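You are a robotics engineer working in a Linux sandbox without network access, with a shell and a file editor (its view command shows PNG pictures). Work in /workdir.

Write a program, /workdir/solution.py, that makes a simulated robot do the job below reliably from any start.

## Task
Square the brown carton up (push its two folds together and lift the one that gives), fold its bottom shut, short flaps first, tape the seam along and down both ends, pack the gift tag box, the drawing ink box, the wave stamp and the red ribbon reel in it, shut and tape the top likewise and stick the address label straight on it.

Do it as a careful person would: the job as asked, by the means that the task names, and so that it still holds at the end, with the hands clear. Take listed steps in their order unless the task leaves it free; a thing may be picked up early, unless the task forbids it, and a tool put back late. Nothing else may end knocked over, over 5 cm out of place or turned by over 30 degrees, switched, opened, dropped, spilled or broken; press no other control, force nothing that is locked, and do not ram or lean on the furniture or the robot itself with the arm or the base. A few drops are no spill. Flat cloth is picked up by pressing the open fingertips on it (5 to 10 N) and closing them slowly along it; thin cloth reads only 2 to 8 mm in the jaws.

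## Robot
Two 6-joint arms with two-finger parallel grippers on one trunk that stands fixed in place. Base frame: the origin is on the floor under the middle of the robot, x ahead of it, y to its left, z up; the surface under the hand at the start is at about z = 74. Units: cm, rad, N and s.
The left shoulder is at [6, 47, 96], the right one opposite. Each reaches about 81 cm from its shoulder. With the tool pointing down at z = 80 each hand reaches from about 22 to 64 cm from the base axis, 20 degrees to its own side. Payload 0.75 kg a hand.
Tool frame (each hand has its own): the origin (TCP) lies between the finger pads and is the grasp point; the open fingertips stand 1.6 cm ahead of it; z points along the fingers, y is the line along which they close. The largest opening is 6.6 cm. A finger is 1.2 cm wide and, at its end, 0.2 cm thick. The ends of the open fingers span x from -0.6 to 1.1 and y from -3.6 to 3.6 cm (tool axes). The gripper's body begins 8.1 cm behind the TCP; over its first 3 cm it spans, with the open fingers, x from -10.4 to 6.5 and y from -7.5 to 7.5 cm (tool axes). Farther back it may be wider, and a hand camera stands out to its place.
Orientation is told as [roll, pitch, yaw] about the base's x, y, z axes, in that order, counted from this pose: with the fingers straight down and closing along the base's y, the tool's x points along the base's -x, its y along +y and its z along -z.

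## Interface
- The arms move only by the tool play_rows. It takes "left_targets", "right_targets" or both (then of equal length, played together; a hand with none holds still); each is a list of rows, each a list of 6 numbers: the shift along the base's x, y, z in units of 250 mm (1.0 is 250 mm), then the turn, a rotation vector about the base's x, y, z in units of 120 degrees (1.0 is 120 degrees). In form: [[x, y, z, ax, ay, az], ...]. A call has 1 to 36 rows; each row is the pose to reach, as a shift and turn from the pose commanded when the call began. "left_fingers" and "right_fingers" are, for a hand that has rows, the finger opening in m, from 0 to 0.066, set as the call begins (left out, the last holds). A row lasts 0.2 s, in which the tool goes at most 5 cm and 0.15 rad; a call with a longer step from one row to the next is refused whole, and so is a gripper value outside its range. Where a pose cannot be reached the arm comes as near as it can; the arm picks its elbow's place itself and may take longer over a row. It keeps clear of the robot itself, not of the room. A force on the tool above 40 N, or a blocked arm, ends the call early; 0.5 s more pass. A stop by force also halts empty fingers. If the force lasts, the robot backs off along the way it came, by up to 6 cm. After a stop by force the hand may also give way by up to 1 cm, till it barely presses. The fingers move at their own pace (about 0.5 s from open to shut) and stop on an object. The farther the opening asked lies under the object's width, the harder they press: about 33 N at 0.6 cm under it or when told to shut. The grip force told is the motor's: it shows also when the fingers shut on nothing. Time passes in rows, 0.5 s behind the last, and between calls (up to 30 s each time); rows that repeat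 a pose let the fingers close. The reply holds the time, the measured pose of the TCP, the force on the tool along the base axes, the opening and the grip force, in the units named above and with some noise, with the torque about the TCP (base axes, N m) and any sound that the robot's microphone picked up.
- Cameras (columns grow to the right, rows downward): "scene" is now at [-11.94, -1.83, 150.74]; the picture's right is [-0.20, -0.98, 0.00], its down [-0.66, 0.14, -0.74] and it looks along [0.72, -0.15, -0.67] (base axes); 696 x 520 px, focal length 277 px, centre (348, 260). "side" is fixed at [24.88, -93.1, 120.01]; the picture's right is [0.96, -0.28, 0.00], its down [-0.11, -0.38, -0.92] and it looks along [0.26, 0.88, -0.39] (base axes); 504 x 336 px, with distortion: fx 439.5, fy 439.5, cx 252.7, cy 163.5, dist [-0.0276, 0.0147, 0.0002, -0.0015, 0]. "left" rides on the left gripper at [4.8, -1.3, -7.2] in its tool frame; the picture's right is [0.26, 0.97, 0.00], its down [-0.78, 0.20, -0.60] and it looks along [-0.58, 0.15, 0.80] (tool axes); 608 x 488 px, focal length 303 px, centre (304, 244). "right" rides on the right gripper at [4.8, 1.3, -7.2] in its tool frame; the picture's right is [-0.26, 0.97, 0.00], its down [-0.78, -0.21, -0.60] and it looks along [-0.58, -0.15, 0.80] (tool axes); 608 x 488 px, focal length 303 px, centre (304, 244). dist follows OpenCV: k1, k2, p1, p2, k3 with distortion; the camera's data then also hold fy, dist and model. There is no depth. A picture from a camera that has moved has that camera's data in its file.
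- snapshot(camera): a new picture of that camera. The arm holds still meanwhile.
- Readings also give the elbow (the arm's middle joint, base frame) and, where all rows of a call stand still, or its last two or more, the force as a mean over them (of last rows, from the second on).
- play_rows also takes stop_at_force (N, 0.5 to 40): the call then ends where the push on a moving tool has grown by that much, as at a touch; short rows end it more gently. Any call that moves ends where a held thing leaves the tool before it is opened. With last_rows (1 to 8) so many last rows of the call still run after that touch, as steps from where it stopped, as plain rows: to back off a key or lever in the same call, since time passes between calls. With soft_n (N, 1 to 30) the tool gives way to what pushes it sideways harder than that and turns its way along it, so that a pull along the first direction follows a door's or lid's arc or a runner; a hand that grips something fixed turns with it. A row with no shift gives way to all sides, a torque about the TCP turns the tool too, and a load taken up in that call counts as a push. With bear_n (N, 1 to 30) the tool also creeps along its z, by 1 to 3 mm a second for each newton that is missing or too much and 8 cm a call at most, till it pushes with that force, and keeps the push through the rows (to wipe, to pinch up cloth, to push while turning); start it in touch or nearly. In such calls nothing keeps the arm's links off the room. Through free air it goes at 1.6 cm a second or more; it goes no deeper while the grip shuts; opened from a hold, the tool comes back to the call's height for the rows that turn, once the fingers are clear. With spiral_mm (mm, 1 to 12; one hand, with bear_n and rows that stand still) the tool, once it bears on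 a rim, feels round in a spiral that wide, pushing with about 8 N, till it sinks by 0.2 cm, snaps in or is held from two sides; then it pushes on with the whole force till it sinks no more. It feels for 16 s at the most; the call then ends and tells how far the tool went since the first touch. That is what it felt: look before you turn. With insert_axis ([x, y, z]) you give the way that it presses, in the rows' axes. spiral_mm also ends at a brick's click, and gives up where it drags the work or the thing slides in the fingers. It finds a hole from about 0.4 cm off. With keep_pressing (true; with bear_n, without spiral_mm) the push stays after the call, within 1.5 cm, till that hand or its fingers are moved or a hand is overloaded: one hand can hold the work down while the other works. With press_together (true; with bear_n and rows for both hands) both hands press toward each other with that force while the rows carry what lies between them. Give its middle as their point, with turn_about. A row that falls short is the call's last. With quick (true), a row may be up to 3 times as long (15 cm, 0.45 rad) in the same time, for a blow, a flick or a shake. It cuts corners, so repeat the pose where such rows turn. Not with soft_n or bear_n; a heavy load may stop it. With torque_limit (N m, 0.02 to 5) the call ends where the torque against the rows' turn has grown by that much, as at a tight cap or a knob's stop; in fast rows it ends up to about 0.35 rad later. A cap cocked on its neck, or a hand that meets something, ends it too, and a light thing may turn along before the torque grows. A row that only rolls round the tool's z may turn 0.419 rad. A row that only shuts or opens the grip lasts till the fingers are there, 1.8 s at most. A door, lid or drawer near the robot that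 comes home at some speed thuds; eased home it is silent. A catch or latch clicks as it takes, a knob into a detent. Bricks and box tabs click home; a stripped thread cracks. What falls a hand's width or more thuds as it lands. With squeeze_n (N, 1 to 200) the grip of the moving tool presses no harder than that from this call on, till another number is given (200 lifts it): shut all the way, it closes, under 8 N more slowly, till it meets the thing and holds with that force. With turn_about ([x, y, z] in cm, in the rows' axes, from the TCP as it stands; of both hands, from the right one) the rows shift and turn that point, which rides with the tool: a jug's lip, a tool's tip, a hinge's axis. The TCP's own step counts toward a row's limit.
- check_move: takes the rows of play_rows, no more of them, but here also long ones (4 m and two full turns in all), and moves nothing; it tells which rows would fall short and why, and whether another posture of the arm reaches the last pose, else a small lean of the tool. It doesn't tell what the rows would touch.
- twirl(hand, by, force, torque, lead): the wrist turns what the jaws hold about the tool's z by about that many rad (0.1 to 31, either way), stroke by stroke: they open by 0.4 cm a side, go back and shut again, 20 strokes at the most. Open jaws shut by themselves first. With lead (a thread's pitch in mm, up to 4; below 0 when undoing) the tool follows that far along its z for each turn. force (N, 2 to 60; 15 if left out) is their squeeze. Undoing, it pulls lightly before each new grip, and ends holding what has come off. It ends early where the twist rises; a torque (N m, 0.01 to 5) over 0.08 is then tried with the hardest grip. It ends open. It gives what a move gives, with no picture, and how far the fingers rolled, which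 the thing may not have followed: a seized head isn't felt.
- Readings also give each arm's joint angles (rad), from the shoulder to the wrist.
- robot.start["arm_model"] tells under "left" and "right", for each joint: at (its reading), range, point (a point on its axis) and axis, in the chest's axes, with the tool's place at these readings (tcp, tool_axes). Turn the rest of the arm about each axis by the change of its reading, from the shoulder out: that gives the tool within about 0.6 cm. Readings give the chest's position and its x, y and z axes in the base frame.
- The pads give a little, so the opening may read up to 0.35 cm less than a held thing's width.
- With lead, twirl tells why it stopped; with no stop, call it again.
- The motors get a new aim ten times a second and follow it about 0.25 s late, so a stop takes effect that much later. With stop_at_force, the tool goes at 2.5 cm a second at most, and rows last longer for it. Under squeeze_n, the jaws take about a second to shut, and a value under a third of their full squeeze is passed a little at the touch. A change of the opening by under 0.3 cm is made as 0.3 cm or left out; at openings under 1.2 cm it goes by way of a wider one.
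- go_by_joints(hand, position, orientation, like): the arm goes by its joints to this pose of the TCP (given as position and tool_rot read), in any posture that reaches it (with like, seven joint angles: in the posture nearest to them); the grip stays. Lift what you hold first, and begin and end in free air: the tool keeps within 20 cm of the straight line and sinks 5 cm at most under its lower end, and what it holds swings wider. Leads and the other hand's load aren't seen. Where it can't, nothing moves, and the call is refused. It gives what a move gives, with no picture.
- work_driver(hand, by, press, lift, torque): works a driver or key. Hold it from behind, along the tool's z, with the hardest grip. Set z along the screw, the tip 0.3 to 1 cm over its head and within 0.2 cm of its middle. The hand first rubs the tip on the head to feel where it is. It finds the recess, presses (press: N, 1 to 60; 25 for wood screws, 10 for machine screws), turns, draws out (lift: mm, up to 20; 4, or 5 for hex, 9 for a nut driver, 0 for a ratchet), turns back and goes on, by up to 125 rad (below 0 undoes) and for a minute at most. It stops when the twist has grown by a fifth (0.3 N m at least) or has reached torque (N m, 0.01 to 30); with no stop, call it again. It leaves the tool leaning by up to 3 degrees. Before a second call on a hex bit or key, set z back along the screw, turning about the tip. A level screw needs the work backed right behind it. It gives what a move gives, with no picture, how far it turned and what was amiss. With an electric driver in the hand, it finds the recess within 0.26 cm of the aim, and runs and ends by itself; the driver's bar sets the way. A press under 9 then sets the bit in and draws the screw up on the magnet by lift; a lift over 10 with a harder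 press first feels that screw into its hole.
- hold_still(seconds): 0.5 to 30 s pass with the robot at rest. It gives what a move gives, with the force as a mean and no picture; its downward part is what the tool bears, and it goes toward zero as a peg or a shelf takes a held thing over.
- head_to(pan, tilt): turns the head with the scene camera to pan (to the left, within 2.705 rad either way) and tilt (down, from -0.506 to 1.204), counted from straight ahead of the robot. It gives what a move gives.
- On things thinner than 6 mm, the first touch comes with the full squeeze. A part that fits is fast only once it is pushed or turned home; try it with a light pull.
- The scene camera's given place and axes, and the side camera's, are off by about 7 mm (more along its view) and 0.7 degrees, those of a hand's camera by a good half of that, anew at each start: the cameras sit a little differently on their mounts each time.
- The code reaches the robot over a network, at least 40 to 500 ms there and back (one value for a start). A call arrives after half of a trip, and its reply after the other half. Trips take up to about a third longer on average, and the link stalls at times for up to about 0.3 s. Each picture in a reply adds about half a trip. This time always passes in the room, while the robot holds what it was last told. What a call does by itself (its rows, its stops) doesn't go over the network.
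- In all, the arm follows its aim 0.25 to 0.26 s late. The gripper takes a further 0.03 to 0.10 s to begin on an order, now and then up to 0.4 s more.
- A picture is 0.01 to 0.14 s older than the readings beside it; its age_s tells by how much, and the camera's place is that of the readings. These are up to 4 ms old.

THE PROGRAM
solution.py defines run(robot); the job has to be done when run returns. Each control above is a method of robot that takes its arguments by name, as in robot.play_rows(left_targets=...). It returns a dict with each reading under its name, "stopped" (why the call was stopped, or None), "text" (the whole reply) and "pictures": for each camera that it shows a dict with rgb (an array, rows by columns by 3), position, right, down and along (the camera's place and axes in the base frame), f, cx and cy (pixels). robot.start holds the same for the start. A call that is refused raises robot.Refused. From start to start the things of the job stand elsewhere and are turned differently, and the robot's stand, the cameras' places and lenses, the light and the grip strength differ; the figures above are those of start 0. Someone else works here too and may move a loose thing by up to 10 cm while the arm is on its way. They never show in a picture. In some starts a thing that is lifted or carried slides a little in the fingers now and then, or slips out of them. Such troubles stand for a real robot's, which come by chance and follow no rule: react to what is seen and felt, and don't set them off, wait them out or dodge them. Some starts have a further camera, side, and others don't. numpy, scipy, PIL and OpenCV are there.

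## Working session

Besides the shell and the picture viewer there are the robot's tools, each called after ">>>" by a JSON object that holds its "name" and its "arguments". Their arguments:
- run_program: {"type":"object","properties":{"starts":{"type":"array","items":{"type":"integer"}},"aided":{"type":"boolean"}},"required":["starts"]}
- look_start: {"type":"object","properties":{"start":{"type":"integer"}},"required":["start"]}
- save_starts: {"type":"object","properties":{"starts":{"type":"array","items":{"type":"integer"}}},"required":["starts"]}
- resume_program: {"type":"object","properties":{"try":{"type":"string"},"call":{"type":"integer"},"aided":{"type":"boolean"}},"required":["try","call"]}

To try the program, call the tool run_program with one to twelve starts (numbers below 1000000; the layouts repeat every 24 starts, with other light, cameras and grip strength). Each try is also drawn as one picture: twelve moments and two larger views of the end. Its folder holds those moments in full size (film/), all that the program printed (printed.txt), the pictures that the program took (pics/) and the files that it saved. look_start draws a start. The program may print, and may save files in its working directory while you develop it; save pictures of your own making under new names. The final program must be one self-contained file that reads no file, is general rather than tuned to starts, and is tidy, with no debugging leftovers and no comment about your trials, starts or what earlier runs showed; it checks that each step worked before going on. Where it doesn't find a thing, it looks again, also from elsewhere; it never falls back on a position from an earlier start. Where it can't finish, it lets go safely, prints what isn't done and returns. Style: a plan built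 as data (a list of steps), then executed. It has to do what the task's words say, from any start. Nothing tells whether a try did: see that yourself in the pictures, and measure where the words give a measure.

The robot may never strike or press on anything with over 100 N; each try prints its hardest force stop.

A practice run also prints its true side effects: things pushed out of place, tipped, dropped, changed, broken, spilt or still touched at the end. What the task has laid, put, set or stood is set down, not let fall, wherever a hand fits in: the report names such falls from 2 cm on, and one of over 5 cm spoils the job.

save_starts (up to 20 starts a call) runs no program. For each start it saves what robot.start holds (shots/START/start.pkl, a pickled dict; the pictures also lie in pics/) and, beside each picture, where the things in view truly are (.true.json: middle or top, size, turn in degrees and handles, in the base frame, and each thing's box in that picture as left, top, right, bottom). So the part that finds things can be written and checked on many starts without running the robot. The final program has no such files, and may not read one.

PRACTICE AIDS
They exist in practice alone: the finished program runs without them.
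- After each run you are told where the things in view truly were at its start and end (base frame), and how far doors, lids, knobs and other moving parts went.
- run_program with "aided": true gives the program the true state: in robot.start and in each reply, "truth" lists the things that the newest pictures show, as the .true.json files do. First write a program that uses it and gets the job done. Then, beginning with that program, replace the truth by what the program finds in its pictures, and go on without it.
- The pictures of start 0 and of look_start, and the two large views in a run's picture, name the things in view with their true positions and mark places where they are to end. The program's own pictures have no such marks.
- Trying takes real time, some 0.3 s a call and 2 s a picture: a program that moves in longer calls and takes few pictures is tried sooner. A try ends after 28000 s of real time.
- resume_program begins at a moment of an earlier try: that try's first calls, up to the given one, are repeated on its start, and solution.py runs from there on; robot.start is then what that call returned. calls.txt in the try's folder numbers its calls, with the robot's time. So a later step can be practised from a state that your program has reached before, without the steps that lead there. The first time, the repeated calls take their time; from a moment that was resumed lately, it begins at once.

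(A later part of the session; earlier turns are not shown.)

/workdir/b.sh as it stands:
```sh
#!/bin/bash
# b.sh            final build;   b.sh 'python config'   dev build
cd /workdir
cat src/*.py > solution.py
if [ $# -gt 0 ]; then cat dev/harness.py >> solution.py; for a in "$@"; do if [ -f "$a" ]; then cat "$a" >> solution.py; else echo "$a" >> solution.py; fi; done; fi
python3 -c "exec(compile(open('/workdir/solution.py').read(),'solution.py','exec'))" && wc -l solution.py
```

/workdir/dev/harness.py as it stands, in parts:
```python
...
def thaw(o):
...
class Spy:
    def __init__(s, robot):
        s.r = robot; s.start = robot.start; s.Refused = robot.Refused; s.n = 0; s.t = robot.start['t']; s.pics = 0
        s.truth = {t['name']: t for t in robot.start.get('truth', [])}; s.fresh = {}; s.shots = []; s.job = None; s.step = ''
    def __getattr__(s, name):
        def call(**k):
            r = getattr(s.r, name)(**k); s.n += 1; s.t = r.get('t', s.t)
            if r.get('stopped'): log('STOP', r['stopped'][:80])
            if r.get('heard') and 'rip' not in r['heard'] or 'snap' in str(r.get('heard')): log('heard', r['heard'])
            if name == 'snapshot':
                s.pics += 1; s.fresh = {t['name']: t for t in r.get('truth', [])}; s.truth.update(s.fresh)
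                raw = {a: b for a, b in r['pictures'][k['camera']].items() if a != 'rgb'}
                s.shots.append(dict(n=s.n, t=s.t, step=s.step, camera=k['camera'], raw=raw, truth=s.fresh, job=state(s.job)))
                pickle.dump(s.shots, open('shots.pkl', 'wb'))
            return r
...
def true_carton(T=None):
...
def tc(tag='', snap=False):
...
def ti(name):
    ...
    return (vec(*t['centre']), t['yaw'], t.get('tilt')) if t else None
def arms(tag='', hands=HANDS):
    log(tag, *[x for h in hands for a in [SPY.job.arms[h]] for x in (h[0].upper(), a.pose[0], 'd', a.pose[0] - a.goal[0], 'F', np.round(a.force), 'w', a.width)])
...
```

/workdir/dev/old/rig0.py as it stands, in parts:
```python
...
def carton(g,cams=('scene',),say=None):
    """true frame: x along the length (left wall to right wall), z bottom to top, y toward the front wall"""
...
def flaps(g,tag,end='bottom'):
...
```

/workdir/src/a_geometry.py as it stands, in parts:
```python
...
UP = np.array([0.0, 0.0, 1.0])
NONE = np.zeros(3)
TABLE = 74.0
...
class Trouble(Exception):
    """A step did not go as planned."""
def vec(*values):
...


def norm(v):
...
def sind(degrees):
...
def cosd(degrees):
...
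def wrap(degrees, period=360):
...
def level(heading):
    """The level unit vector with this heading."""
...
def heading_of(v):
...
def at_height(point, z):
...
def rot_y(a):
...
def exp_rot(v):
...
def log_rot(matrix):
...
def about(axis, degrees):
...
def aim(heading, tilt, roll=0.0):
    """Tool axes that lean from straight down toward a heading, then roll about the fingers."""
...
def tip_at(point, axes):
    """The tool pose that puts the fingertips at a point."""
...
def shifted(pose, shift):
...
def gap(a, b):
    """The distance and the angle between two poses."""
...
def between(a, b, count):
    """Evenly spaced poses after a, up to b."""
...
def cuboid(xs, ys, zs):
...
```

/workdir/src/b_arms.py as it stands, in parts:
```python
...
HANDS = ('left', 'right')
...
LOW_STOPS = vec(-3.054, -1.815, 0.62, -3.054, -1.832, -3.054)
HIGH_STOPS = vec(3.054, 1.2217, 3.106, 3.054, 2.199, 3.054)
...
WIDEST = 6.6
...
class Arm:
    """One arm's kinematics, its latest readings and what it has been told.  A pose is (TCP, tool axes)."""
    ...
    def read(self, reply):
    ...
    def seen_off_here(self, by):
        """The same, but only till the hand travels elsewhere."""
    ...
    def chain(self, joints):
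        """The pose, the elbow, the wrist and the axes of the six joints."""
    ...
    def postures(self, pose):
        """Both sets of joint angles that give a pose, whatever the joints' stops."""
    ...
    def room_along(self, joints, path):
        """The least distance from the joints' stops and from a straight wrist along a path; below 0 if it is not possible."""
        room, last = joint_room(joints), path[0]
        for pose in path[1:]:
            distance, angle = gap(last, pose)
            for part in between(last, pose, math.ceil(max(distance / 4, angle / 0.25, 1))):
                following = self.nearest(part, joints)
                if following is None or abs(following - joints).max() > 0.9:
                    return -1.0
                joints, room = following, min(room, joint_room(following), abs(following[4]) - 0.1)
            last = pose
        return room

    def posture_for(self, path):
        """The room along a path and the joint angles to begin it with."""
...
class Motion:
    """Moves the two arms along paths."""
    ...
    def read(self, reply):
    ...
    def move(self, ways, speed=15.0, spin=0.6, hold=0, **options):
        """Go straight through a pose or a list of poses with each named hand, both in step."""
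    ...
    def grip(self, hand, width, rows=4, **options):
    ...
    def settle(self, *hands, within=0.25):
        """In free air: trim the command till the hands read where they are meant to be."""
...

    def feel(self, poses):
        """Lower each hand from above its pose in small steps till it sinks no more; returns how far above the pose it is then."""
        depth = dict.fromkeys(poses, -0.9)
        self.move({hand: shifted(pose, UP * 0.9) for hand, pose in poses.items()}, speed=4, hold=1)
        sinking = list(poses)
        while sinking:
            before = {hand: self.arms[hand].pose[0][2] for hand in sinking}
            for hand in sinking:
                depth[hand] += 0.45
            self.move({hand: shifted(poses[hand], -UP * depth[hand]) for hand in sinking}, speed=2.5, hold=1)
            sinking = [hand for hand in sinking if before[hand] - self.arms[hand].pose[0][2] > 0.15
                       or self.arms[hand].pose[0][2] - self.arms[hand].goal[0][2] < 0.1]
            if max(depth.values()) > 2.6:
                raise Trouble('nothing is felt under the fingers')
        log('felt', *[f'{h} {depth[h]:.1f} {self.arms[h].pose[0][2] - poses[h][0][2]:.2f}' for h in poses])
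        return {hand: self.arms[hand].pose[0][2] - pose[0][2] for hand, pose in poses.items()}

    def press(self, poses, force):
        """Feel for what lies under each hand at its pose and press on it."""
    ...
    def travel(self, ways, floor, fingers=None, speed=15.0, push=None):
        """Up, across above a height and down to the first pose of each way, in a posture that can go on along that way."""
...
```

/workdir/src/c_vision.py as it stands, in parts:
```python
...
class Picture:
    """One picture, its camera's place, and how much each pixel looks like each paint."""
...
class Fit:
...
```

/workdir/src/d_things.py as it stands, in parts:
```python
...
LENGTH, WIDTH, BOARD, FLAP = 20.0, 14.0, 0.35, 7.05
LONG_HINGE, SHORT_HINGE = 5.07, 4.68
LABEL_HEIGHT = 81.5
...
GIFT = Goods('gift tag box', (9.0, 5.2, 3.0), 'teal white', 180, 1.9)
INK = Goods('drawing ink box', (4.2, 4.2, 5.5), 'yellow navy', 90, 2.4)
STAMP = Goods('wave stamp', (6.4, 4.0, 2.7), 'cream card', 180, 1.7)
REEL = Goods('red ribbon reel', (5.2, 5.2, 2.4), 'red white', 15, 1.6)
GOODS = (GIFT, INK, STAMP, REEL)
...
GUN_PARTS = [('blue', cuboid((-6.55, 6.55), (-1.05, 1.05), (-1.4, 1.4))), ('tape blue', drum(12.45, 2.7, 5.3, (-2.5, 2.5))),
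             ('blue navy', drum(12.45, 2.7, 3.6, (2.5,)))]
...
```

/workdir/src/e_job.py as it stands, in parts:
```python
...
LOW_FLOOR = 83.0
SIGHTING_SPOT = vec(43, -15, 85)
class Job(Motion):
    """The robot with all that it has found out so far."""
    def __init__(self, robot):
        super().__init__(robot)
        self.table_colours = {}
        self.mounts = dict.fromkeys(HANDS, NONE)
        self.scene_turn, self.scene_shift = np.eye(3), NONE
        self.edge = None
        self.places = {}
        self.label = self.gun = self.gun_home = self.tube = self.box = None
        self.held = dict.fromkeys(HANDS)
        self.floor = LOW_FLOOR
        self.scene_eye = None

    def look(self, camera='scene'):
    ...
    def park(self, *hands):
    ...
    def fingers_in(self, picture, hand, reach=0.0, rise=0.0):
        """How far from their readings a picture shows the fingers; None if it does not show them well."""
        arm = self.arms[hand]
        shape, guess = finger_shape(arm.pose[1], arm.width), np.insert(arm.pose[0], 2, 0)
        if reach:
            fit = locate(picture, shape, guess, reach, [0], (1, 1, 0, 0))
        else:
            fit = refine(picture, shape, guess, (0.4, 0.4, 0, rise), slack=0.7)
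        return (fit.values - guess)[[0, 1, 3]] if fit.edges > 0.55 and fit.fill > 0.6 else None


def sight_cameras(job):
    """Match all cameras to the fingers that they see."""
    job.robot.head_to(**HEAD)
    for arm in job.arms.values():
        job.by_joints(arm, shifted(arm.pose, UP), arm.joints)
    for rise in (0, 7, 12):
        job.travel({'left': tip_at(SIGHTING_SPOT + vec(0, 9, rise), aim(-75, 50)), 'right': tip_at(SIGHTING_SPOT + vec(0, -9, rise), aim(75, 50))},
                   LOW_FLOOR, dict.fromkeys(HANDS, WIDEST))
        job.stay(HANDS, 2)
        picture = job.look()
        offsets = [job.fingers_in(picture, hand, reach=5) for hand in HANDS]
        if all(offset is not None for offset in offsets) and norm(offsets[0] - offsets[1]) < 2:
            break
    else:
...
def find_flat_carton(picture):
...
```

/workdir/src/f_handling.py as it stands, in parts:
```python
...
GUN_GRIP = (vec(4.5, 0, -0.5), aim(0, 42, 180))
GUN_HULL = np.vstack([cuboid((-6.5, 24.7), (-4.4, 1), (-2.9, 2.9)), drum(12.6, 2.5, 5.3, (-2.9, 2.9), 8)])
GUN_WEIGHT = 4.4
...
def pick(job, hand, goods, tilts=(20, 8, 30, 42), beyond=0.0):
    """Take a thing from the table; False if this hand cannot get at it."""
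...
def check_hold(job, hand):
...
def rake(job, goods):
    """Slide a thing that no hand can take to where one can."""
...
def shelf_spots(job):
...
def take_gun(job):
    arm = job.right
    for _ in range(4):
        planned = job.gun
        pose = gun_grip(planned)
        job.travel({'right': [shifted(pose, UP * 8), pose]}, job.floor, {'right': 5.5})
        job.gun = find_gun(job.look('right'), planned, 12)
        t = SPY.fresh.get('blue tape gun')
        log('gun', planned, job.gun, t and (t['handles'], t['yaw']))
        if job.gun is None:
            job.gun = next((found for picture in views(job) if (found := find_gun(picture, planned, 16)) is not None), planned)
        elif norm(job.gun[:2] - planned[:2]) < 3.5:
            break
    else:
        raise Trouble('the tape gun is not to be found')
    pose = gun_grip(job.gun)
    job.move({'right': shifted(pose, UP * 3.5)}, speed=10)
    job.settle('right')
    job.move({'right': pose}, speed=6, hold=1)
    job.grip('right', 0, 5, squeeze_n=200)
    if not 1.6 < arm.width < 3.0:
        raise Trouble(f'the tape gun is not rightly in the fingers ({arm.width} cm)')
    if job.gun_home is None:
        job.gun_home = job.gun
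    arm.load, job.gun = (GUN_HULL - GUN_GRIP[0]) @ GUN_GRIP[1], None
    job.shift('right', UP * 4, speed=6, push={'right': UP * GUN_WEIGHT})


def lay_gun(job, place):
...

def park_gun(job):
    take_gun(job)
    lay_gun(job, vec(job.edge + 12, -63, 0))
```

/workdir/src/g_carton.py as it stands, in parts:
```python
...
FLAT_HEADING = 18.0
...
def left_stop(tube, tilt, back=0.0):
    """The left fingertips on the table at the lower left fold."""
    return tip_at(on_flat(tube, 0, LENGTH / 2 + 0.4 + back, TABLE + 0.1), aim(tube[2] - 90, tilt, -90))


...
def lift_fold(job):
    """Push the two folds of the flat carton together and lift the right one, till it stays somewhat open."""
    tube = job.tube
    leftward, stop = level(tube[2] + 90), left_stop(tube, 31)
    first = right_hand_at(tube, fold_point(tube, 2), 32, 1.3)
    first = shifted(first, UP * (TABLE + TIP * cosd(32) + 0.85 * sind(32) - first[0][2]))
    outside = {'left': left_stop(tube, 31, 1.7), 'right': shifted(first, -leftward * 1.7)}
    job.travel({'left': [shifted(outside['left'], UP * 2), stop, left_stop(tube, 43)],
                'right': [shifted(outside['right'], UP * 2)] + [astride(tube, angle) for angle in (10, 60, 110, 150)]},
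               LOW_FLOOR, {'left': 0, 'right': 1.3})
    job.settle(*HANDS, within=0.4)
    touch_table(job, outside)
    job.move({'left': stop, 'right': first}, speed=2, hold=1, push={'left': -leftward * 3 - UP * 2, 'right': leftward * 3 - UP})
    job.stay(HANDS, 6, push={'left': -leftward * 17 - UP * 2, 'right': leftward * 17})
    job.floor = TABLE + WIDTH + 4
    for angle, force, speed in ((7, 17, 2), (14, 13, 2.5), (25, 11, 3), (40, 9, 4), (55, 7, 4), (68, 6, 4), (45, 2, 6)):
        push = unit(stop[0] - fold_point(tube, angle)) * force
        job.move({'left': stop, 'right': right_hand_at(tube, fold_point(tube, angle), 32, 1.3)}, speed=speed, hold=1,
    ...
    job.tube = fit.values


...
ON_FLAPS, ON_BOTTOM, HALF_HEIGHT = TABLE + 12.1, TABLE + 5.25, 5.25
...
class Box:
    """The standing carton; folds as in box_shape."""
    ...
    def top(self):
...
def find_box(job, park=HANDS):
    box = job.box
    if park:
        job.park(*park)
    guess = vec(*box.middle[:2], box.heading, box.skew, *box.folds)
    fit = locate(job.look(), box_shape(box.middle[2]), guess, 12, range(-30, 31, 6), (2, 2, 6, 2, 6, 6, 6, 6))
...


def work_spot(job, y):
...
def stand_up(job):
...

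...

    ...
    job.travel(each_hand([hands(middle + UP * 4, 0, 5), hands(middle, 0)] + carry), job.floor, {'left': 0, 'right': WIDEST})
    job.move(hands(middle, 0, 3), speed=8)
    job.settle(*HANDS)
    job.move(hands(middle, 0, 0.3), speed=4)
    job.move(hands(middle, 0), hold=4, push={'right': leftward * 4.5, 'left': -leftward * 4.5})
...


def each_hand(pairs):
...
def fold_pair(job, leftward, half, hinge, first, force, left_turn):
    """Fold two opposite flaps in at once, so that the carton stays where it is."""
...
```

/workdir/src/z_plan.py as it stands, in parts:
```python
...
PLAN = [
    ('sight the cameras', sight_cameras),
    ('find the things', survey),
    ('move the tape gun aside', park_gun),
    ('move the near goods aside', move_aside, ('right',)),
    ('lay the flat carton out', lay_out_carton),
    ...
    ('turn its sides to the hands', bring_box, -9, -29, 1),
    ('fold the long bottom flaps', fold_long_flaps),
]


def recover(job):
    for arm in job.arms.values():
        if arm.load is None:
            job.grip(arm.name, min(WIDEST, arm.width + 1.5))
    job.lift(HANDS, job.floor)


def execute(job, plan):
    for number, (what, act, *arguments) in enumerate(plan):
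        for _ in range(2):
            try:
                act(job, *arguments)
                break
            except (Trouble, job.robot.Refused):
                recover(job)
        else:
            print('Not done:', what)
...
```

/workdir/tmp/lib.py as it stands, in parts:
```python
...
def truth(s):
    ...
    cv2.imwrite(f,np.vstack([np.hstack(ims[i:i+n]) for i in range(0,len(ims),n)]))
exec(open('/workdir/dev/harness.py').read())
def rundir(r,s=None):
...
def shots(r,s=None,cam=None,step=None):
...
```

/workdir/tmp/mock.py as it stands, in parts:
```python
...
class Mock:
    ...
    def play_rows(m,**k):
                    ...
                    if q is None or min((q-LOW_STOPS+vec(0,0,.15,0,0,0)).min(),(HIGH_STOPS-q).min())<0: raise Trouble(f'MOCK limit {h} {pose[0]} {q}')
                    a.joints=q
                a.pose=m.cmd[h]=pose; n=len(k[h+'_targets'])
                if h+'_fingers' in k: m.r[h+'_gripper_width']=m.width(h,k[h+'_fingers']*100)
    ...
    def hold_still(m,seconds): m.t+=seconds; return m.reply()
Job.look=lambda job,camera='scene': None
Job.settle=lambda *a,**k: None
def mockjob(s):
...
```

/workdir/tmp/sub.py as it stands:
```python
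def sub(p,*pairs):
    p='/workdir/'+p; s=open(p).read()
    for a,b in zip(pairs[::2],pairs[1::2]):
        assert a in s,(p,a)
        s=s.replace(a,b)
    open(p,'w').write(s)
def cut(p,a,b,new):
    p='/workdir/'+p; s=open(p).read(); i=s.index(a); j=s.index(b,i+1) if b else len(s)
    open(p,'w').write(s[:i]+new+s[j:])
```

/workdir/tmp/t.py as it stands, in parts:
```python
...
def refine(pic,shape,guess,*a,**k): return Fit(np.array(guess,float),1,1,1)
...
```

```bash
cd /workdir && cat > tmp/t1.py <<'E'
exec(open('/workdir/tmp/lib.py').read())
for r,s in ((64,0),(64,6),(65,1),(65,10),(65,16),(67,1),(67,10),(67,16)):
    try: S=shots(r,s,'scene')
    except Exception as ex: print(r,s,ex); continue
    e=S[0]; job=object.__new__(Job); job.__dict__.update(thaw(e['job'])); job.left,job.right=job.arms['left'],job.arms['right']
    raw=dict(e['raw'],rgb=cv2.imread(e['file'])[...,::-1]); pic=Picture(raw)
    offs=[job.fingers_in(pic,h,reach=5) for h in HANDS]
    e2=S[1]; pic2=Picture(dict(e2['raw'],rgb=cv2.imread(e2['file'])[...,::-1]))
    f=find_flat_carton(pic2); f=refine(pic2,tube_shape,f,(2,2,5,0,3)).values
    c,K,_,_=true_carton(truth(s)); t=c+K[:,0]*-7; t[2]=74
    # error of the camera at the sighting spot, projected to equal height
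    err=vec(f[0],f[1],f[4])-t; ray=SIGHTING_SPOT-pic.eye; errxy=err-ray/ray[2]*err[2]
    print(r,s,'cam err',err,'->',errxy[:2],'yaw',round(f[2]-heading_of(K[:,0])-90,1),'fingers',[o[:2] for o in offs],'true finger err',[ (o-errxy)[:2] for o in offs])
E
python3 tmp/t1.py | sed 's/array//g'
```

```text
64 0 cam err [ 0.69 -0.37 -0.82] -> [-0.02 -0.21] yaw 0.3 fingers [([-0.11, -0.06]), ([ 0.63, -0.32])] true finger err [([-0.08,  0.15]), ([ 0.66, -0.11])]
64 6 cam err [-0.74  0.86 -0.37] -> [-1.06  0.93] yaw 0.7 fingers [([-0.79,  0.77]), ([-0.46,  0.32])] true finger err [([ 0.27, -0.16]), ([ 0.6, -0.6])]
65 1 cam err [ 0.66  0.59 -0.45] -> [0.28 0.68] yaw 0.7 fingers [([0.94, 0.86]), ([ 1.9 , -0.36])] true finger err [([0.66, 0.18]), ([ 1.63, -1.04])]
65 10 cam err [0.27 0.91 0.56] -> [0.76 0.8 ] yaw 0.5 fingers [([0.17, 0.65]), ([0.7 , 1.57])] true finger err [([-0.59, -0.16]), ([-0.05,  0.77])]
65 16 cam err [2.33 0.58 0.07] -> [2.39 0.56] yaw 1.1 fingers [([3.77, 1.11]), ([4.24, 0.4 ])] true finger err [([1.38, 0.54]), ([ 1.85, -0.16])]
67 1 cam err [ 0.7   0.61 -0.45] -> [0.31 0.7 ] yaw 0.6 fingers [([0.94, 0.82]), ([ 1.93, -0.39])] true finger err [([0.64, 0.12]), ([ 1.62, -1.09])]
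67 10 cam err [0.26 0.89 0.56] -> [0.76 0.78] yaw 0.6 fingers [([0.19, 0.57]), ([0.63, 1.54])] true finger err [([-0.56, -0.2 ]), ([-0.12,  0.77])]
67 16 cam err [2.16 0.74 0.39] -> [2.5  0.66] yaw 1.0 fingers [([3.72, 1.11]), ([4.21, 0.38])] true finger err [([1.22, 0.45]), ([ 1.71, -0.28])]
```

```bash
cd /workdir && cat > src/h_tape.py <<'E'


# ---------------------------------------------------------------- taping

ROLLER = vec(23.5, -3.2, 0)
# The roller's way, counted from the middle of the carton's top: (along, up, lean of the gun, push along, push up).
TAPE_ON = [(11.55, -5, 0, -10, 0), (11.55, -2.5, 5, -10, 0), (11.55, 0.3, 10, -10, 0), (11.2, 1.2, 15, -6, 0),
           (10.35, 1.2, 20, -3, -6), (8, 1.2, 22, -2, -7), (5.35, 1.2, 25, -2, -7)]
TAPE_ALONG = [(2, 1.2, 30, -2, -7), (-1.65, 1.2, 35, -2, -7), (-7.35, 1.2, 45, -2, -7), (-10.35, 1.2, 48, -2, -7),
              (-11.55, 0.85, 50, -1, -4), (-11.75, -0.3, 52, 0, -1), (-11.55, -0.5, 55, 9, 0), (-11.55, -2.5, 58, 9, 0),
              (-11.55, -6, 58, 9, 0)]
TAPE_OFF = [(-11.55, -6, 42, 9, 0), (-11.55, -6, 30, 9, 0), (-16.35, -5, 30, 0, 0)]


def gun_at(job, along, up, lean, across=0.0):
    """The tool pose that puts the gun's roller there."""
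    box = job.box
    x, y = box.along * sind(lean) - UP * cosd(lean), box.along * cosd(lean) + UP * sind(lean)
    axes = np.column_stack([x, y, np.cross(x, y)])
    roller = box.top + box.along * along + box.across * across + UP * up
    return roller + axes @ (job.gun_hold[0] - ROLLER), axes @ job.gun_hold[1]


def on_gun(job, points, hold=None):
    """Where points of the held gun are."""
    tcp, axes = hold or job.gun_hold
    return job.right.pose[0] + (points - tcp) @ axes @ job.right.pose[1].T


def sight_gun(job, trust):
    """See how the gun sits in the hand."""
    def hold(values):
        return job.gun_hold[0] + values[:3], exp_rot(np.radians(values[3:])) @ job.gun_hold[1]

    def shape(values):
        return [(names, on_gun(job, part, hold(values))) for names, part in GUN_PARTS]

    fit = refine(job.look(), shape, np.zeros(6), vec(0.4, 0.4, 0.4, 2, 5, 2) / trust, slack=2)
    if fit.good:
        job.gun_hold = hold(fit.values)
    tg(fit)
    return fit.good


def roll_tape(job, stages, watch):
    """Lead the roller along its way and keep it in the middle."""
    box, arm = job.box, job.right
    for along, up, lean, push_along, push_up in stages:
        job.move({'right': gun_at(job, along, up, lean)}, speed=3.5, spin=0.3,
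                 push={'right': box.along * push_along + UP * (push_up + GUN_WEIGHT)})
        if watch:
            sight_gun(job, 3)
            arm.trim = arm.trim - box.across * 0.7 * np.clip((on_gun(job, ROLLER) - box.top) @ box.across, -1, 1)
        else:
            job.look(); tg()


def hold_flaps(job):
    """Press both long flaps down with the open left hand."""
    box = job.box
    pose = tip_at(box.top - box.along * 4, aim(box.heading - 28, 45))
    job.travel({'left': [shifted(pose, UP * 7), pose]}, job.floor, {'left': WIDEST})
    job.align('left')
    job.move({'left': shifted(pose, UP * 1.5)}, speed=5)
    if job.press({'left': pose}, 9)['left'] > 1.3:
        raise Trouble('the flaps do not lie flat')
    box.folds[:] = 90
    find_box(job, park=())


def hold_beside_seam(job):
    box = job.box
    pose = tip_at(box.top + box.across * 5.6, aim(box.heading - 65, 55))
    job.shift('left', UP * 3, speed=8, push={'left': NONE})
    job.move({'left': shifted(pose, UP * 3)}, fingers={'left': 0})
    job.settle('left')
    job.press({'left': pose}, 10)


def tape_seam(job):
    find_box(job)
    take_gun(job)
    way = [gun_at(job, 13.5, 0, 4, -16), gun_at(job, 13.5, 2, 4)] + [gun_at(job, *stage[:3]) for stage in TAPE_ON + TAPE_ALONG + TAPE_OFF]
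    job.travel({'right': way}, LOW_FLOOR, push={'right': UP * GUN_WEIGHT})
    hold_flaps(job)
    for trust in (1, 2):
        job.move({'right': gun_at(job, 13.5, 2, 4)}, speed=10)
        job.settle('right')
        if not sight_gun(job, trust):
            raise Trouble('the tape gun is not to be seen in the hand')
    job.move({'right': gun_at(job, 13.5, -5, 0)}, speed=8)
    job.settle('right')
    roll_tape(job, TAPE_ON, True)
    hold_beside_seam(job)
    roll_tape(job, TAPE_ALONG, True)
    job.heard = []
    roll_tape(job, TAPE_OFF, False)
    job.shift('right', UP * 12, speed=10)
    if 'snap' not in job.heard:
        raise Trouble('the tape is not cut')
    job.shift('left', UP * 3, speed=8, push={'left': NONE})
    job.park('left')


# ---------------------------------------------------------------- turning the carton over

def by_sides(middle, heading, turn, clear=0.0):
    """Both hands at the long walls of a carton that is turned so far from standing on its flaps."""
    leftward = level(heading + 90)
    touch, half = middle - about(leftward, -turn) @ UP * 2, WIDTH / 2 + BOARD + clear
    return {'right': tip_at(touch - leftward * half, aim(heading + 90, 90, 180 - turn) @ rot_y(math.radians(-12 * cosd(turn)))),
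            'left': tip_at(touch + leftward * half, aim(heading - 90 + np.interp(heading, (-29, -3), (25, 0)), 78))}


def squeeze(heading, force=4.0):
    return {'right': level(heading + 90) * force, 'left': -level(heading + 90) * force}


def take_sides(job, turn, onward):
    box = job.box
    job.travel(each_hand([by_sides(box.middle + UP * 5, box.heading, turn, 5), by_sides(box.middle, box.heading, turn)] + onward),
               job.floor, {'left': 0, 'right': WIDEST})
    job.move(by_sides(box.middle, box.heading, turn, 3), speed=8)
    job.align(*HANDS)
    job.move(by_sides(box.middle, box.heading, turn, 0.3), speed=4)
    job.move(by_sides(box.middle, box.heading, turn), hold=4, push=squeeze(box.heading))
    arms('squeezed')


def leave_sides(job, turn):
    box = job.box
    job.move(by_sides(box.middle, box.heading, turn, 1), hold=2, push=dict.fromkeys(HANDS, NONE))
    job.move(by_sides(box.middle + UP * 3, box.heading, turn, 5), speed=8)


def slide_box(job, y, heading):
    """Slide the taped carton between both hands."""
    for _ in range(4):
        box = find_box(job)
        shift, turn = at_height(work_spot(job, y) - box.middle, 0), heading - box.heading
        if norm(shift) < 2.5 and abs(turn) < 7:
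            return
        over = 180 * (box.middle[2] < ON_FLAPS - 1)
        stages = [(box.middle + shift * share, box.heading + turn * share) for share in (1 / 3, 2 / 3, 1)]
        take_sides(job, over, [by_sides(*stage, over) for stage in stages])
        for stage in stages:
            job.move(by_sides(*stage, over), speed=6, push=squeeze(stage[1]))
        box.middle, box.heading = stages[-1]
        leave_sides(job, over)
    raise Trouble('the carton does not come into place')


def turn_over(job):
    """Lift the carton between both hands and turn it onto its taped bottom."""
    box = job.box
    high, low = at_height(box.middle, ON_FLAPS + 5), at_height(box.middle, ON_BOTTOM)
    carry = [by_sides(high, box.heading, turn) for turn in range(0, 181, 15)] + [by_sides(low + UP * 2.7, box.heading, 180)]
    take_sides(job, 0, carry)
    job.move(each_hand(carry[:7]), speed=7); tc('half', True)
    job.move(each_hand(carry[7:]), speed=7); tc('over', True)
    job.move(by_sides(low - UP * 0.2, box.heading, 180), speed=4, hold=1)
    job.box, job.floor = Box(low, box.heading, -box.skew), ON_BOTTOM + 15
    leave_sides(job, 180)
    find_box(job)


# ---------------------------------------------------------------- packing

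def spread_flaps(job):
    """Bend the long flaps outward, out of the hand's way."""
    for _ in range(3):
        box = find_box(job)
        if max(box.folds[:2]) < -15:
            return
        outward = {'left': box.across, 'right': -box.across}

        def hands(out, up):
            return {hand: tip_at(box.middle + outward[hand] * ((WIDTH + BOARD) / 2 + out) + UP * (LONG_HINGE + up),
                                 aim(heading_of(-outward[hand]) + 8 * (hand == 'left'), 40)) for hand in HANDS}

        way = [hands(*stage) for stage in ((-2.7, 5.2), (0, 5.2), (2.5, 4.5), (4, 3.3), (4.6, 2.3))]
        job.travel(each_hand([hands(-2.7, 10.5)] + way), job.floor, dict.fromkeys(HANDS, 5))
        job.align(*HANDS)
        job.move(way[0], speed=6)
        job.move(each_hand(way[1:]), speed=4, hold=4, push={hand: outward[hand] * 3 - UP * 2 for hand in HANDS})
        arms('spread'); tc('', True)
        job.move(hands(1, 11), push=dict.fromkeys(HANDS, NONE))
    raise Trouble('the long flaps do not stay spread')


def pack(job, goods, along, across, slant, beyond):
    """Set a thing down in the carton.  slant: how far the hand leans toward the end where the thing goes."""
    box, arm = find_box(job), job.right
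    while not pick(job, 'right', goods, (22,), beyond):
        rake(job, goods)
    axes = about(box.across, -slant) @ aim(heading_of(box.across * across), 22)
    foot = TABLE + 2 * BOARD - (arm.load @ axes[2]).min()

    def pose(share, z):
        return at_height(box.middle, z) + box.along * along * share + box.across * across, axes

    job.travel({'right': [pose(0.7, box.top[2] + 11), pose(1, foot)]}, job.floor)
    job.align('right')
    job.move({'right': pose(0.7, foot + 5)}, speed=8)
    job.settle('right')
    job.move({'right': pose(1, foot + 3.5)}, speed=5)
    check_hold(job, 'right')
    job.lower('right', pose(1, foot - 0.5))
    arms('in', ['right']); job.look('right'); log('   before', ti(goods.name))
    arm.load, job.held['right'] = None, None
    del job.places[goods]
    job.grip('right', min(WIDEST, arm.width + 1.2), 3)
    job.move({'right': [pose(1, arm.goal[0][2] + 2), pose(0.7, arm.goal[0][2] + 5), pose(0.7, box.top[2] + 10)]}, speed=8)
    job.look('right'); log('   after', ti(goods.name))


# ---------------------------------------------------------------- the label

def sheet_shape(values):
    """The label in the air.  Parameters: the middle of its near edge, then its heading, slope and bank."""
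    axes = Rotation.from_euler('ZYX', values[3:], degrees=True).as_matrix()
    return [('white', values[:3] + cuboid((0, 11.4), (-3.8, 3.8), (0,)) @ axes.T)]


def take_label(job):
    """Pinch the label's free edge and draw it off the feeder."""
    arm = job.left
    edge, heading = at_height(job.label, LABEL_HEIGHT) - level(job.label[2]) * 5.7, job.label[2]

    def pose(back, above):
        return edge - level(heading) * (0.2 + back) + UP * (0.2 + above), aim(heading, 70, -90)

    job.travel({'left': [pose(6, 2), pose(0, 0), pose(11, 6)]}, job.floor, {'left': 3})
    for back, above, slack in ((6, 2, 2.5), (3, 0.8, 1)):
        job.move({'left': pose(back, above)}, speed=6)
        job.settle('left')
        fit = refine(job.look('left'), sheet_shape, vec(*edge, heading, 0, 0), (2, 2, 1, 6, 4, 4), slack=slack, on_dark=True)
        log('label', fit.values - vec(*edge, heading, 0, 0), fit.edges, fit.fill, fit.shown, ti('address label'))
        if not fit.good:
            raise Trouble('the label is not to be seen from the hand')
        edge, heading = fit.values[:3], fit.values[3]
    job.move({'left': pose(0, 0)}, speed=4)
    job.settle('left', within=0.15)
    job.grip('left', 0, 5, squeeze_n=200)
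    log('width', arm.width)
    if arm.width > 0.25:
        job.grip('left', 3)
        job.move({'left': pose(6, 2)}, speed=6)
        raise Trouble('more than the label is in the fingers')
    job.move({'left': [pose(3, 0), pose(7, 1), pose(11, 6), pose(11, 14)]}, speed=6)
    job.look(); log('up', ti('address label'))


def stick_label(job):
    box = job.box

    def pose(above, ahead):
        return tip_at(box.top + box.across * 2.5 + box.along * (ahead - 4.3) + UP * above, aim(box.heading, 70, -90))

    def dab(along, across):
        return tip_at(box.top + box.across * (2.5 + across) + box.along * along, aim(box.heading + 70, 40))

    job.move({'left': pose(10, 1.5)}, speed=10)
    job.settle('left')
    job.look(); job.look('left'); log('over', ti('address label'))
    job.move({'left': [pose(*stage) for stage in ((6, 1.5), (4.5, 1), (3, 0.5), (1.5, 0.1), (0.6, 0))]}, speed=4, hold=1)
    job.travel({'right': [shifted(dab(2, 0), UP * 3), dab(2, 0)]}, job.floor + 3, {'right': 0})
    job.press({'right': dab(2, 0)}, 6)
    job.grip('left', 1.2)
    job.move({'left': [pose(1, -2), pose(1.5, -6), pose(9, -8)]}, speed=4)
    for spot in ((-2, 0), (-4.8, 2), (-4.8, -2), (4.5, -2), (4.5, 2)):
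        job.shift('right', UP * 1.5, speed=6, push={'right': NONE})
        job.move({'right': shifted(dab(*spot), UP * 1.5)}, speed=8)
        job.move({'right': dab(*spot)}, speed=4, hold=2, push={'right': -UP * 6})
    job.shift('right', UP * 3, speed=6, push={'right': NONE})
    job.park()
    job.look(); log('end', ti('address label')); tc()
E
python3 - <<'E'
exec(open('/workdir/tmp/sub.py').read())
sub('src/g_carton.py',"aim(tube[2] - 90, tilt, -90))","aim(tube[2] - 98, tilt, -90))",
 """    job.move(hands(middle, 0, 3), speed=8)
    job.settle(*HANDS)
""","""    job.move(hands(middle, 0, 3), speed=8)
    job.align(*HANDS)
""",
"""    job.settle('right')
    job.move({'right': way[0]}, speed=8)
    job.grip('right', 0, 4, squeeze_n=200)""","""    job.align('right')
    job.move({'right': way[0]}, speed=8)
    job.grip('right', 0, 4, squeeze_n=200)""",
"""    job.settle(*HANDS)
    job.move(hands(first), speed=6)""","""    job.align(*HANDS)
    job.move(hands(first), speed=6)""",
"""    job.settle('right')
    job.move({'right': pose(5.5, -3.5)}, speed=6)""","""    job.align('right')
    job.move({'right': pose(5.5, -3.5)}, speed=6)""",
"""    job.settle(*HANDS, within=0.4)
    touch_table(job, outside)""","""    job.align(*HANDS)
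    touch_table(job, outside)""",
"""    box = job.box
    fold_pair(job, -box.along,""","""    box = job.box
    if box.heading > 0:
        box.heading, box.folds = box.heading - 180, box.folds[[1, 0, 3, 2]]
    fold_pair(job, -box.along,""")
sub('src/e_job.py',"""if fit.edges > 0.55 and fit.fill > 0.6 else None
""","""if fit.edges > 0.55 and fit.fill > 0.6 else None

    def align(self, *hands):
        \"\"\"Bring hands to where they are meant to be by where the scene camera sees their fingers.\"\"\"
        self.settle(*hands)
        picture, goals = self.look(), {}
        for hand in hands:
            offset = self.fingers_in(picture, hand, reach=3)
            log('align', hand, offset)
            if offset is not None and norm(offset) < 3.5:
                goals[hand] = self.arms[hand].goal
                self.arms[hand].seen_off_here(offset)
        if goals:
            self.move(goals, speed=5)
            self.settle(*goals)
""","self.label = self.gun = self.gun_home = self.tube","self.label = self.gun = self.gun_home = self.gun_hold = self.tube")
sub('src/b_arms.py','''    def feel(self, poses):''','''    def lower(self, hand, pose):
        """Go down to a pose in small steps, but no farther than the hand follows."""
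        arm = self.arms[hand]
        for stage in between(arm.goal, pose, math.ceil(gap(arm.goal, pose)[0] / 0.6)):
            before = arm.pose[0][2]
            self.move({hand: stage}, speed=3, hold=1)
            if before - arm.pose[0][2] < 0.2 and arm.pose[0][2] - stage[0][2] > 0.4:
                return False
        return True

    def feel(self, poses):''')
sub('src/f_handling.py',"    arm.load, job.gun = (GUN_HULL - GUN_GRIP[0]) @ GUN_GRIP[1], None\n","    arm.load, job.gun, job.gun_hold = (GUN_HULL - GUN_GRIP[0]) @ GUN_GRIP[1], None, (vec(4.7, 0, 0), aim(0, 46, 180))\n",
"""def park_gun(job):
    take_gun(job)
    lay_gun(job, vec(job.edge + 12, -63, 0))""","""def park_gun(job):
    if job.right.load is None:
        take_gun(job)
    lay_gun(job, vec(job.edge + 12, -63, 0))


def return_gun(job):
    if job.right.load is None:
        take_gun(job)
    lay_gun(job, job.gun_home)""")
sub('src/z_plan.py',"""    ('fold the long bottom flaps', fold_long_flaps),
""","""    ('fold the long bottom flaps', fold_long_flaps),
    ('tape the bottom', tape_seam),
    ('lay the tape gun aside', park_gun),
    ('slide the carton between the hands', slide_box, -15, -3),
    ('turn it over', turn_over),
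    ('spread its long flaps', spread_flaps),
    ('pack the gift tag box', pack, GIFT, 4.7, 2.8, 25, 2),
    ('pack the drawing ink box', pack, INK, 0, -3.2, 0, 0),
    ('pack the wave stamp', pack, STAMP, -4, 2.8, -22, 0),
    ('pack the red ribbon reel', pack, REEL, 0, 2.8, 0, 0),
    ('turn its ends to the hands again', bring_box, -14.5, 110, 3),
    ('fold the short top flaps', fold_short_flaps),
    ('turn its sides to the hands again', bring_box, -9, -29, 1),
    ('fold the long top flaps', fold_long_flaps),
    ('tape the top', tape_seam),
    ('put the tape gun back', return_gun),
    ('slide the carton away from the label feeder', slide_box, -17, -29),
    ('take the address label', take_label),
    ('stick the address label on', stick_label),
""")
sub('dev/harness.py',"""            if r.get('stopped'): log(""","""            if name == 'play_rows':
                s.pending = (s.n, [f.name for f in traceback.extract_stack()[:-1] if f.name not in ('go', 'run', 'execute', '<module>', '_run_code', '_run_module_as_main', 'play', '_play_till_stop', 'call')], [h for h in HANDS if h + '_targets' in k])
            if r.get('stopped'): log(""",
"""        def call(**k):
""","""        def call(**k):
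            if s.pending:
                n, st, hs = s.pending; s.pending = None
                open('trace.txt', 'a').write(re.sub(r' +', ' ', f'{n} {s.t:.0f} ' + '>'.join(st[-3:]) + ''.join(f' {h[0].upper()} {a.goal[0]} d{a.pose[0] - a.goal[0]} F{np.round(a.force)} w{a.width}' for h in hs for a in [s.job.arms[h]])).replace('[ ', '[').replace('. ', ' ').replace('.]', ']') + '\\n')
""","s.job = None; s.step = ''","s.job = None; s.step = ''; s.pending = None",
"def arms(tag","""def true_gun(T, near):
    t = T.get('blue tape gun')
    if not t: return None
    H = vec(*t['handles'][0]); d = vec(*t['centre']) - H
    def res(x):
        G = exp_rot(x)
        return [*(G @ vec(9.37, 1.8, 0) - d) * 5, math.degrees(math.acos(np.clip(G[2, 2], -1, 1))) - t['tilt'], wrap(heading_of(G[:, 0]) - t['yaw']) * math.hypot(G[0, 0], G[1, 0]) * .5]
    return H, exp_rot(least_squares(res, log_rot(near)).x)
def tg(fit=None):
    job = SPY.job; box = job.box; G = job.right.pose[1] @ job.gun_hold[1].T; t = true_gun(SPY.fresh, G); c = true_carton(); B = np.array([box.along, box.across, UP])
    o = ['gun est', B @ (on_gun(job, ROLLER) - box.top), 'bank', round(math.degrees(G[2, 2]))]
    if t and c:
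        ex = c[1][:, 0] * np.sign(c[1][:, 0] @ box.along); B = np.array([ex, np.cross(UP, ex), UP])
        o += ['TRUE', B @ (t[0] + t[1] @ ROLLER - c[0] - UP * 5.25), 'bank', round(math.degrees(t[1][2, 2])), 'yaw', round(math.degrees(t[1][:, 2] @ ex)), 'lean', round(math.degrees(math.atan2(t[1][:, 0] @ ex, -t[1][2, 0])))]
    log(*o, 'F', np.round(B @ job.right.force), *(['fit', fit.values, fit.edges, fit.fill] if fit else []))
def arms(tag""")
E
cat > tmp/t.py <<'E'
exec(open('/workdir/tmp/mock.py').read())
import traceback
log=tc=tg=ti=arms=lambda *a,**k: None
def touch_table(job,p): job.move(p)
Motion.feel=lambda s,p: (s.move(p),dict.fromkeys(p,0.))[1]
Job.align=lambda *a: None
def find_tube(job):
    job.park(); job.tube[3]=next(A); job.floor = max(LOW_FLOOR, TABLE + WIDTH * sind(min(job.tube[3], 90)) + 4); return job.tube[3]
def refine(pic,shape,guess,*a,**k): return Fit(np.array(guess,float),1,1,1)
def find_box(job,park=HANDS):
    if park: job.park()
    if SP and job.box.middle[2]<80 and job.box.folds[0]==0: SP.pop(); job.box.folds[:2]=0 if SP else -27
    job.floor = job.box.middle[2] + LONG_HINGE + FLAP * max(map(cosd, job.box.folds)) + 2.5
    return job.box
def find_gun(p,g,r): return g
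def find_goods(p,goods,g,r): return g.copy()
def sight_gun(job,t): job.gun_hold=(vec(4.7,0,0),aim(0,BETA,180)); return True
class H(list):
    def __contains__(s,x): return True
Job.heard=property(lambda s:H(),lambda s,v:None)
for st,edge,hd,BETA in ((0,28,18,42),(21,35,18,52),(16,23,12,58),(22,28,24,36)):
    job,m=mockjob(st); job.edge=edge; job.tube=vec(max(42.5,edge+8.5)-1,-15.5,hd,2,TABLE); A=iter((2,80,90)); SP=[1,1,1]
    job.gun_home=job.gun; job.gun=vec(edge+12,-63,0)
    for g,(x,y) in zip(GOODS,shelf_spots(job)): job.places[g]=vec(x,y,heading_of(vec(x,y,0)-job.right.shoulder),TABLE)
    for p in PLAN[6:]:
        m.width=lambda h,w:max(w,p[2].size[1] if p[1] is pack else 2.1 if p[1] in (tape_seam,park_gun,return_gun) and h=='right' else .3 if p[1] is bring_box else 0)
        try: p[1](job,*p[2:])
        except Trouble as e: print(edge,hd,p[0],e,[f.name+':'+str(f.lineno) for f in traceback.extract_tb(e.__traceback__)][1:]); break
    else: print('ok',m.t,m.gbj,m.calls)
E
python3 tmp/t.py
```

```text
28 18 pack the gift tag box the gift tag box does not stay where it is seen ['pack:194', 'pick:122']
35 18 spread its long flaps the left hand cannot reach [ 45. -10.  96.] ['spread_flaps:182', 'travel:306']
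23 12 tape the bottom the right arm cannot follow its path at [ 57. -16. 112.] ['tape_seam:87', 'move:209', 'play:162', '_play_till_stop:171', '<genexpr>:171', 'commands:109']
28 24 square the carton up the left hand cannot reach [36. -4. 77.] ['square_carton:153', 'lift_fold:89', 'travel:306']
```

```bash
cd /workdir && python3 - <<'E'
exec(open('/workdir/tmp/sub.py').read())
sub('src/g_carton.py',"aim(tube[2] - 98, tilt, -90))","aim(FLAT_HEADING - 100, tilt, -90))")
sub('src/h_tape.py',"+ 8 * (hand == 'left'), 40))","+ 25 * (hand == 'left'), 40))","job.floor, dict.fromkeys(HANDS, 5))","job.floor, {'left': 0, 'right': 5})",
"gun_at(job, 13.5, 0, 4, -16), gun_at(job, 13.5, 2, 4)]","gun_at(job, 13.5, 0, 10, -16), gun_at(job, 13.5, 2, 12)]","gun_at(job, 13.5, 2, 4)}","gun_at(job, 13.5, 2, 12)}")
sub('src/b_arms.py',"angle / 0.25, 1","angle / 0.15, 1")
sub('tmp/mock.py',"Job.look=","""_c=Arm.commands
def _cmd(s,path,push):
    rows=_c(s,path,push); return [(shifted(p,s.trim),r[1]) for p,r in zip(path,rows)]
Arm.commands=_cmd
Job.look=""")
E
python3 tmp/t.py
```

```text
ok 860.3999999999992 6 454
35 18 slide the carton away from the label feeder MOCK limit left [48.17 -9.01 81.58] [ 0.7   1.25  0.81  1.68  0.92 -2.03] ['slide_box:147', 'move:209', 'play:162', '_play_till_stop:181', 'play_rows:22']
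ok 892.0999999999992 6 471
ok 870.1999999999992 8 458/workdir/src/b_arms.py:181: UserWarning: Gimbal lock detected. Setting third angle to zero since it is not possible to uniquely determine all angles.
  reply = self.robot.play_rows(**targets, **options)
/workdir/src/b_arms.py:279: UserWarning: Gimbal lock detected. Setting third angle to zero since it is not possible to uniquely determine all angles.
  reply = self.robot.go_by_joints(hand=arm.name, position=(pose[0] - arm.offset).tolist(), orientation=turn.tolist(),
```

```bash
cd /workdir && python3 - <<'E'
exec(open('/workdir/tmp/sub.py').read())
sub('tmp/mock.py',"                    a.joints=q\n","""                    a.joints=q; w=norm(a.chain(q)[2]-a.shoulder); rm=np.minimum(q-LOW_STOPS,HIGH_STOPS-q); k=rm.argmin()
                    if rm[k]<m.least: m.least=rm[k]; m.where=(h,int(k)+1,np.round(pose[0]).tolist(),round(w,1))
""")
sub('tmp/t.py',"        try: p[1](job,*p[2:])\n","""        m.least=9; t0=m.t
        try:
            p[1](job,*p[2:])
            if m.least<.12: print('    ',p[0],round(m.least,2),m.where)
""","import traceback","import traceback,warnings; warnings.simplefilter('ignore')")
E
python3 tmp/t.py
```

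```text
Traceback (most recent call last):
  File "/workdir/tmp/t.py", line 29, in <module>
    p[1](job,*p[2:])
    ~~~~^^^^^^^^^^^^
  File "/workdir/src/g_carton.py", line 148, in square_carton
    angle = find_tube(job)
  File "/workdir/tmp/t.py", line 8, in find_tube
    job.park(); job.tube[3]=next(A); job.floor = max(LOW_FLOOR, TABLE + WIDTH * sind(min(job.tube[3], 90)) + 4); return job.tube[3]
    ~~~~~~~~^^
  File "/workdir/src/e_job.py", line 43, in park
    self.travel({hand: PARK[hand] for hand in hands}, self.floor)
    ~~~~~~~~~~~^^^^^^^^^^^^^^^^^^^^^^^^^^^^^^^^^^^^^^^^^^^^^^^^^^
  File "/workdir/src/b_arms.py", line 315, in travel
    self.play(paths, fingers, push)
    ~~~~~~~~~^^^^^^^^^^^^^^^^^^^^^^
  File "/workdir/src/b_arms.py", line 162, in play
    paths = self._play_till_stop(paths, push, options)
  File "/workdir/src/b_arms.py", line 181, in _play_till_stop
    reply = self.robot.play_rows(**targets, **options)
  File "<string>", line 25, in play_rows
IndexError: invalid index to scalar variable.
```

```bash
cd /workdir && sed -i 's/k=rm.argmin()/kk=rm.argmin()/; s/if rm\[k\]<m.least: m.least=rm\[k\]; m.where=(h,int(k)+1/if rm[kk]<m.least: m.least=rm[kk]; m.where=(h,int(kk)+1/' tmp/mock.py && python3 tmp/t.py
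```

```text
     slide the carton away from the label feeder 0.01 ('left', 2, [47.0, -9.0, 82.0], 57.0)
     stick the address label on 0.06 ('left', 6, [41.0, -13.0, 95.0], 54.2)
ok 860.3999999999992 6 454
35 18 slide the carton away from the label feeder MOCK limit left [48.17 -9.01 81.58] [ 0.7   1.25  0.81  1.68  0.92 -2.03] ['slide_box:147', 'move:209', 'play:162', '_play_till_stop:181', 'play_rows:22']
     slide the carton away from the label feeder 0.01 ('left', 2, [47.0, -9.0, 82.0], 57.0)
     stick the address label on 0.06 ('left', 6, [41.0, -13.0, 95.0], 54.2)
ok 892.0999999999992 6 471
     stand it on its top flaps 0.08 ('right', 2, [52.0, -28.0, 86.0], 55.2)
     slide the carton away from the label feeder 0.01 ('left', 2, [47.0, -9.0, 82.0], 57.0)
     stick the address label on 0.06 ('left', 6, [41.0, -13.0, 95.0], 54.2)
ok 870.1999999999992 8 458
```

```bash
cd /workdir && cat > tmp/t2.py <<'E'
exec(open('/workdir/tmp/mock.py').read())
job,m=mockjob(0); a=job.left; r=job.right
for y in (-17,-14):
  for hd in (-45,-36,-29,-20,-10,-3,5):
    box=Box(vec(44,y,ON_BOTTOM),hd)
    P=[tip_at(box.top + box.across * 2.5 + box.along * (ah - 4.3) + UP * ab, aim(hd, 70, -90)) for ab,ah in ((10,1.5),(.6,0),(1.5,-6),(9,-8))]
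    o=[]
    for q in a.postures(P[0]): o.append((round(a.room_along(q,P),2),q[3:].round(1).tolist()))
    D=[tip_at(box.top + box.across * (2.5 + c) + box.along * l, aim(hd + 70, 40)) for l,c in ((2,0),(-4.8,2),(-4.8,-2),(4.5,-2),(4.5,2))]
    print(y,hd,o,'dab',round(r.posture_for(D)[0],2))
for x,y,hd in ((53.5,11.9,-14),(69,14,4),(61,12,-26),(67,16,13),(59,3,7),(65,8,-12)):
    e=level(hd); P=[(vec(x,y,81.7+ab)-e*(5.9+b),aim(hd,70,-90)) for b,ab in ((6,2),(0,0),(11,6),(11,14))]
    print(x,y,hd,[(round(a.room_along(q,P),2),q[3:].round(1).tolist()) for q in a.postures(P[0])])
E
python3 tmp/t2.py | sed 's/np.float64//g'
```

```text
-17 -45 [((0.23), [-1.8, 0.3, -2.8]), ((0.23), [1.3, -0.3, 0.3])] dab 0.05
-17 -36 [(0.11, [-1.6, 0.5, -2.9]), (0.33, [1.6, -0.5, 0.2])] dab -0.02
-17 -29 [(0.04, [-1.5, 0.7, -3.0]), (0.28, [1.7, -0.7, 0.1])] dab -1.0
-17 -20 [(-0.04, [-1.3, 0.9, -3.1]), (0.19, [1.8, -0.9, 0.1])] dab -0.0
-17 -10 [(-1.0, [-1.2, 1.1, 3.0]), (-0.12, [1.9, -1.1, -0.1])] dab 0.13
-17 -3 [] dab 0.24
-17 5 [] dab 0.36
-14 -45 [((0.25), [-2.1, 0.3, -2.5]), ((0.25), [1.1, -0.3, 0.6])] dab 0.11
-14 -36 [(0.29, [-1.7, 0.5, -2.8]), (0.4, [1.4, -0.5, 0.4])] dab 0.02
-14 -29 [(0.19, [-1.6, 0.6, -2.9]), (0.36, [1.6, -0.6, 0.3])] dab -0.02
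-14 -20 [(0.1, [-1.4, 0.8, -3.0]), (0.29, [1.7, -0.8, 0.2])] dab -0.02
-14 -10 [(0.01, [-1.3, 1.1, -3.0]), (0.16, [1.8, -1.1, 0.1])] dab 0.11
-14 -3 [(-1.0, [-1.2, 1.2, 3.1]), (-0.05, [1.9, -1.2, -0.0])] dab 0.21
-14 5 [] dab 0.33
53.5 11.9 -14 [(0.53, [-2.2, 0.9, -1.9]), (0.53, [0.9, -0.9, 1.2])]
69 14 4 [(0.23, [-1.8, 0.9, -2.4]), (0.23, [1.3, -0.9, 0.7])]
61 12 -26 [(0.19, [-2.9, 0.8, -1.7]), ((0.43), [0.3, -0.8, 1.4])]
67 16 13 [(0.22, [-1.6, 1.0, -2.5]), (0.22, [1.5, -1.0, 0.7])]
59 3 7 [(0.12, [-1.4, 1.1, -2.6]), (0.12, [1.7, -1.1, 0.5])]
65 8 -12 [(0.31, [-2.2, 0.7, -2.2]), (0.31, [1.0, -0.7, 1.0])]
```

```bash
cd /workdir && python3 - <<'E'
exec(open('/workdir/tmp/sub.py').read())
sub('src/h_tape.py',"aim(box.heading + 70, 40))","aim(box.heading + 70, 18))",
"""    touch, half = middle""","""    askew = np.interp(heading, (-29, -8), (1, 0))
    touch, half = middle""","aim(heading - 90 + np.interp(heading, (-29, -3), (25, 0)), 78))","aim(heading - 90 + 25 * askew, 78 - 14 * askew))",
"""def take_label(job):""","""def label_over(box, above, ahead):
    return tip_at(box.top + box.across * 2.5 + box.along * (ahead - 4.3) + UP * above, aim(box.heading, 70, -90))


def take_label(job):""","pose(0, 0), pose(11, 6)]}","pose(0, 0), pose(11, 14), label_over(job.box, 10, 1.5)]}",
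"""    def pose(above, ahead):
        return tip_at(box.top + box.across * 2.5 + box.along * (ahead - 4.3) + UP * above, aim(box.heading, 70, -90))

""","","{'left': pose(10, 1.5)}","{'left': label_over(box, 10, 1.5)}","[pose(*stage) for stage in ((6, 1.5)","[label_over(box, *stage) for stage in ((6, 1.5)",
"[pose(1, -2), pose(1.5, -6), pose(9, -8)]","[label_over(box, *stage) for stage in ((1, -2), (1.5, -6), (9, -8))]")
E
python3 tmp/t.py; grep '^#\|#[0-9]' runs/067_start16/log.txt | tail -2; ./b.sh "STOP='fold the long bottom flaps'"
```

```text
     slide the carton away from the label feeder 0.08 ('left', 2, [47.0, -9.0, 82.0], 57.3)
ok 856.2999999999993 8 457
     slide the carton away from the label feeder 0.04 ('left', 2, [48.0, -9.0, 82.0], 58.1)
ok 858.5999999999993 8 458
     slide the carton away from the label feeder 0.08 ('left', 2, [47.0, -9.0, 82.0], 57.3)
ok 887.5999999999992 8 474
     stand it on its top flaps 0.08 ('right', 2, [52.0, -28.0, 86.0], 55.2)
     slide the carton away from the label feeder 0.08 ('left', 2, [47.0, -9.0, 82.0], 57.3)
ok 865.4999999999993 10 461
78 #53 lay the flat carton out
366 #293 move the other goods aside
2017 solution.py
```

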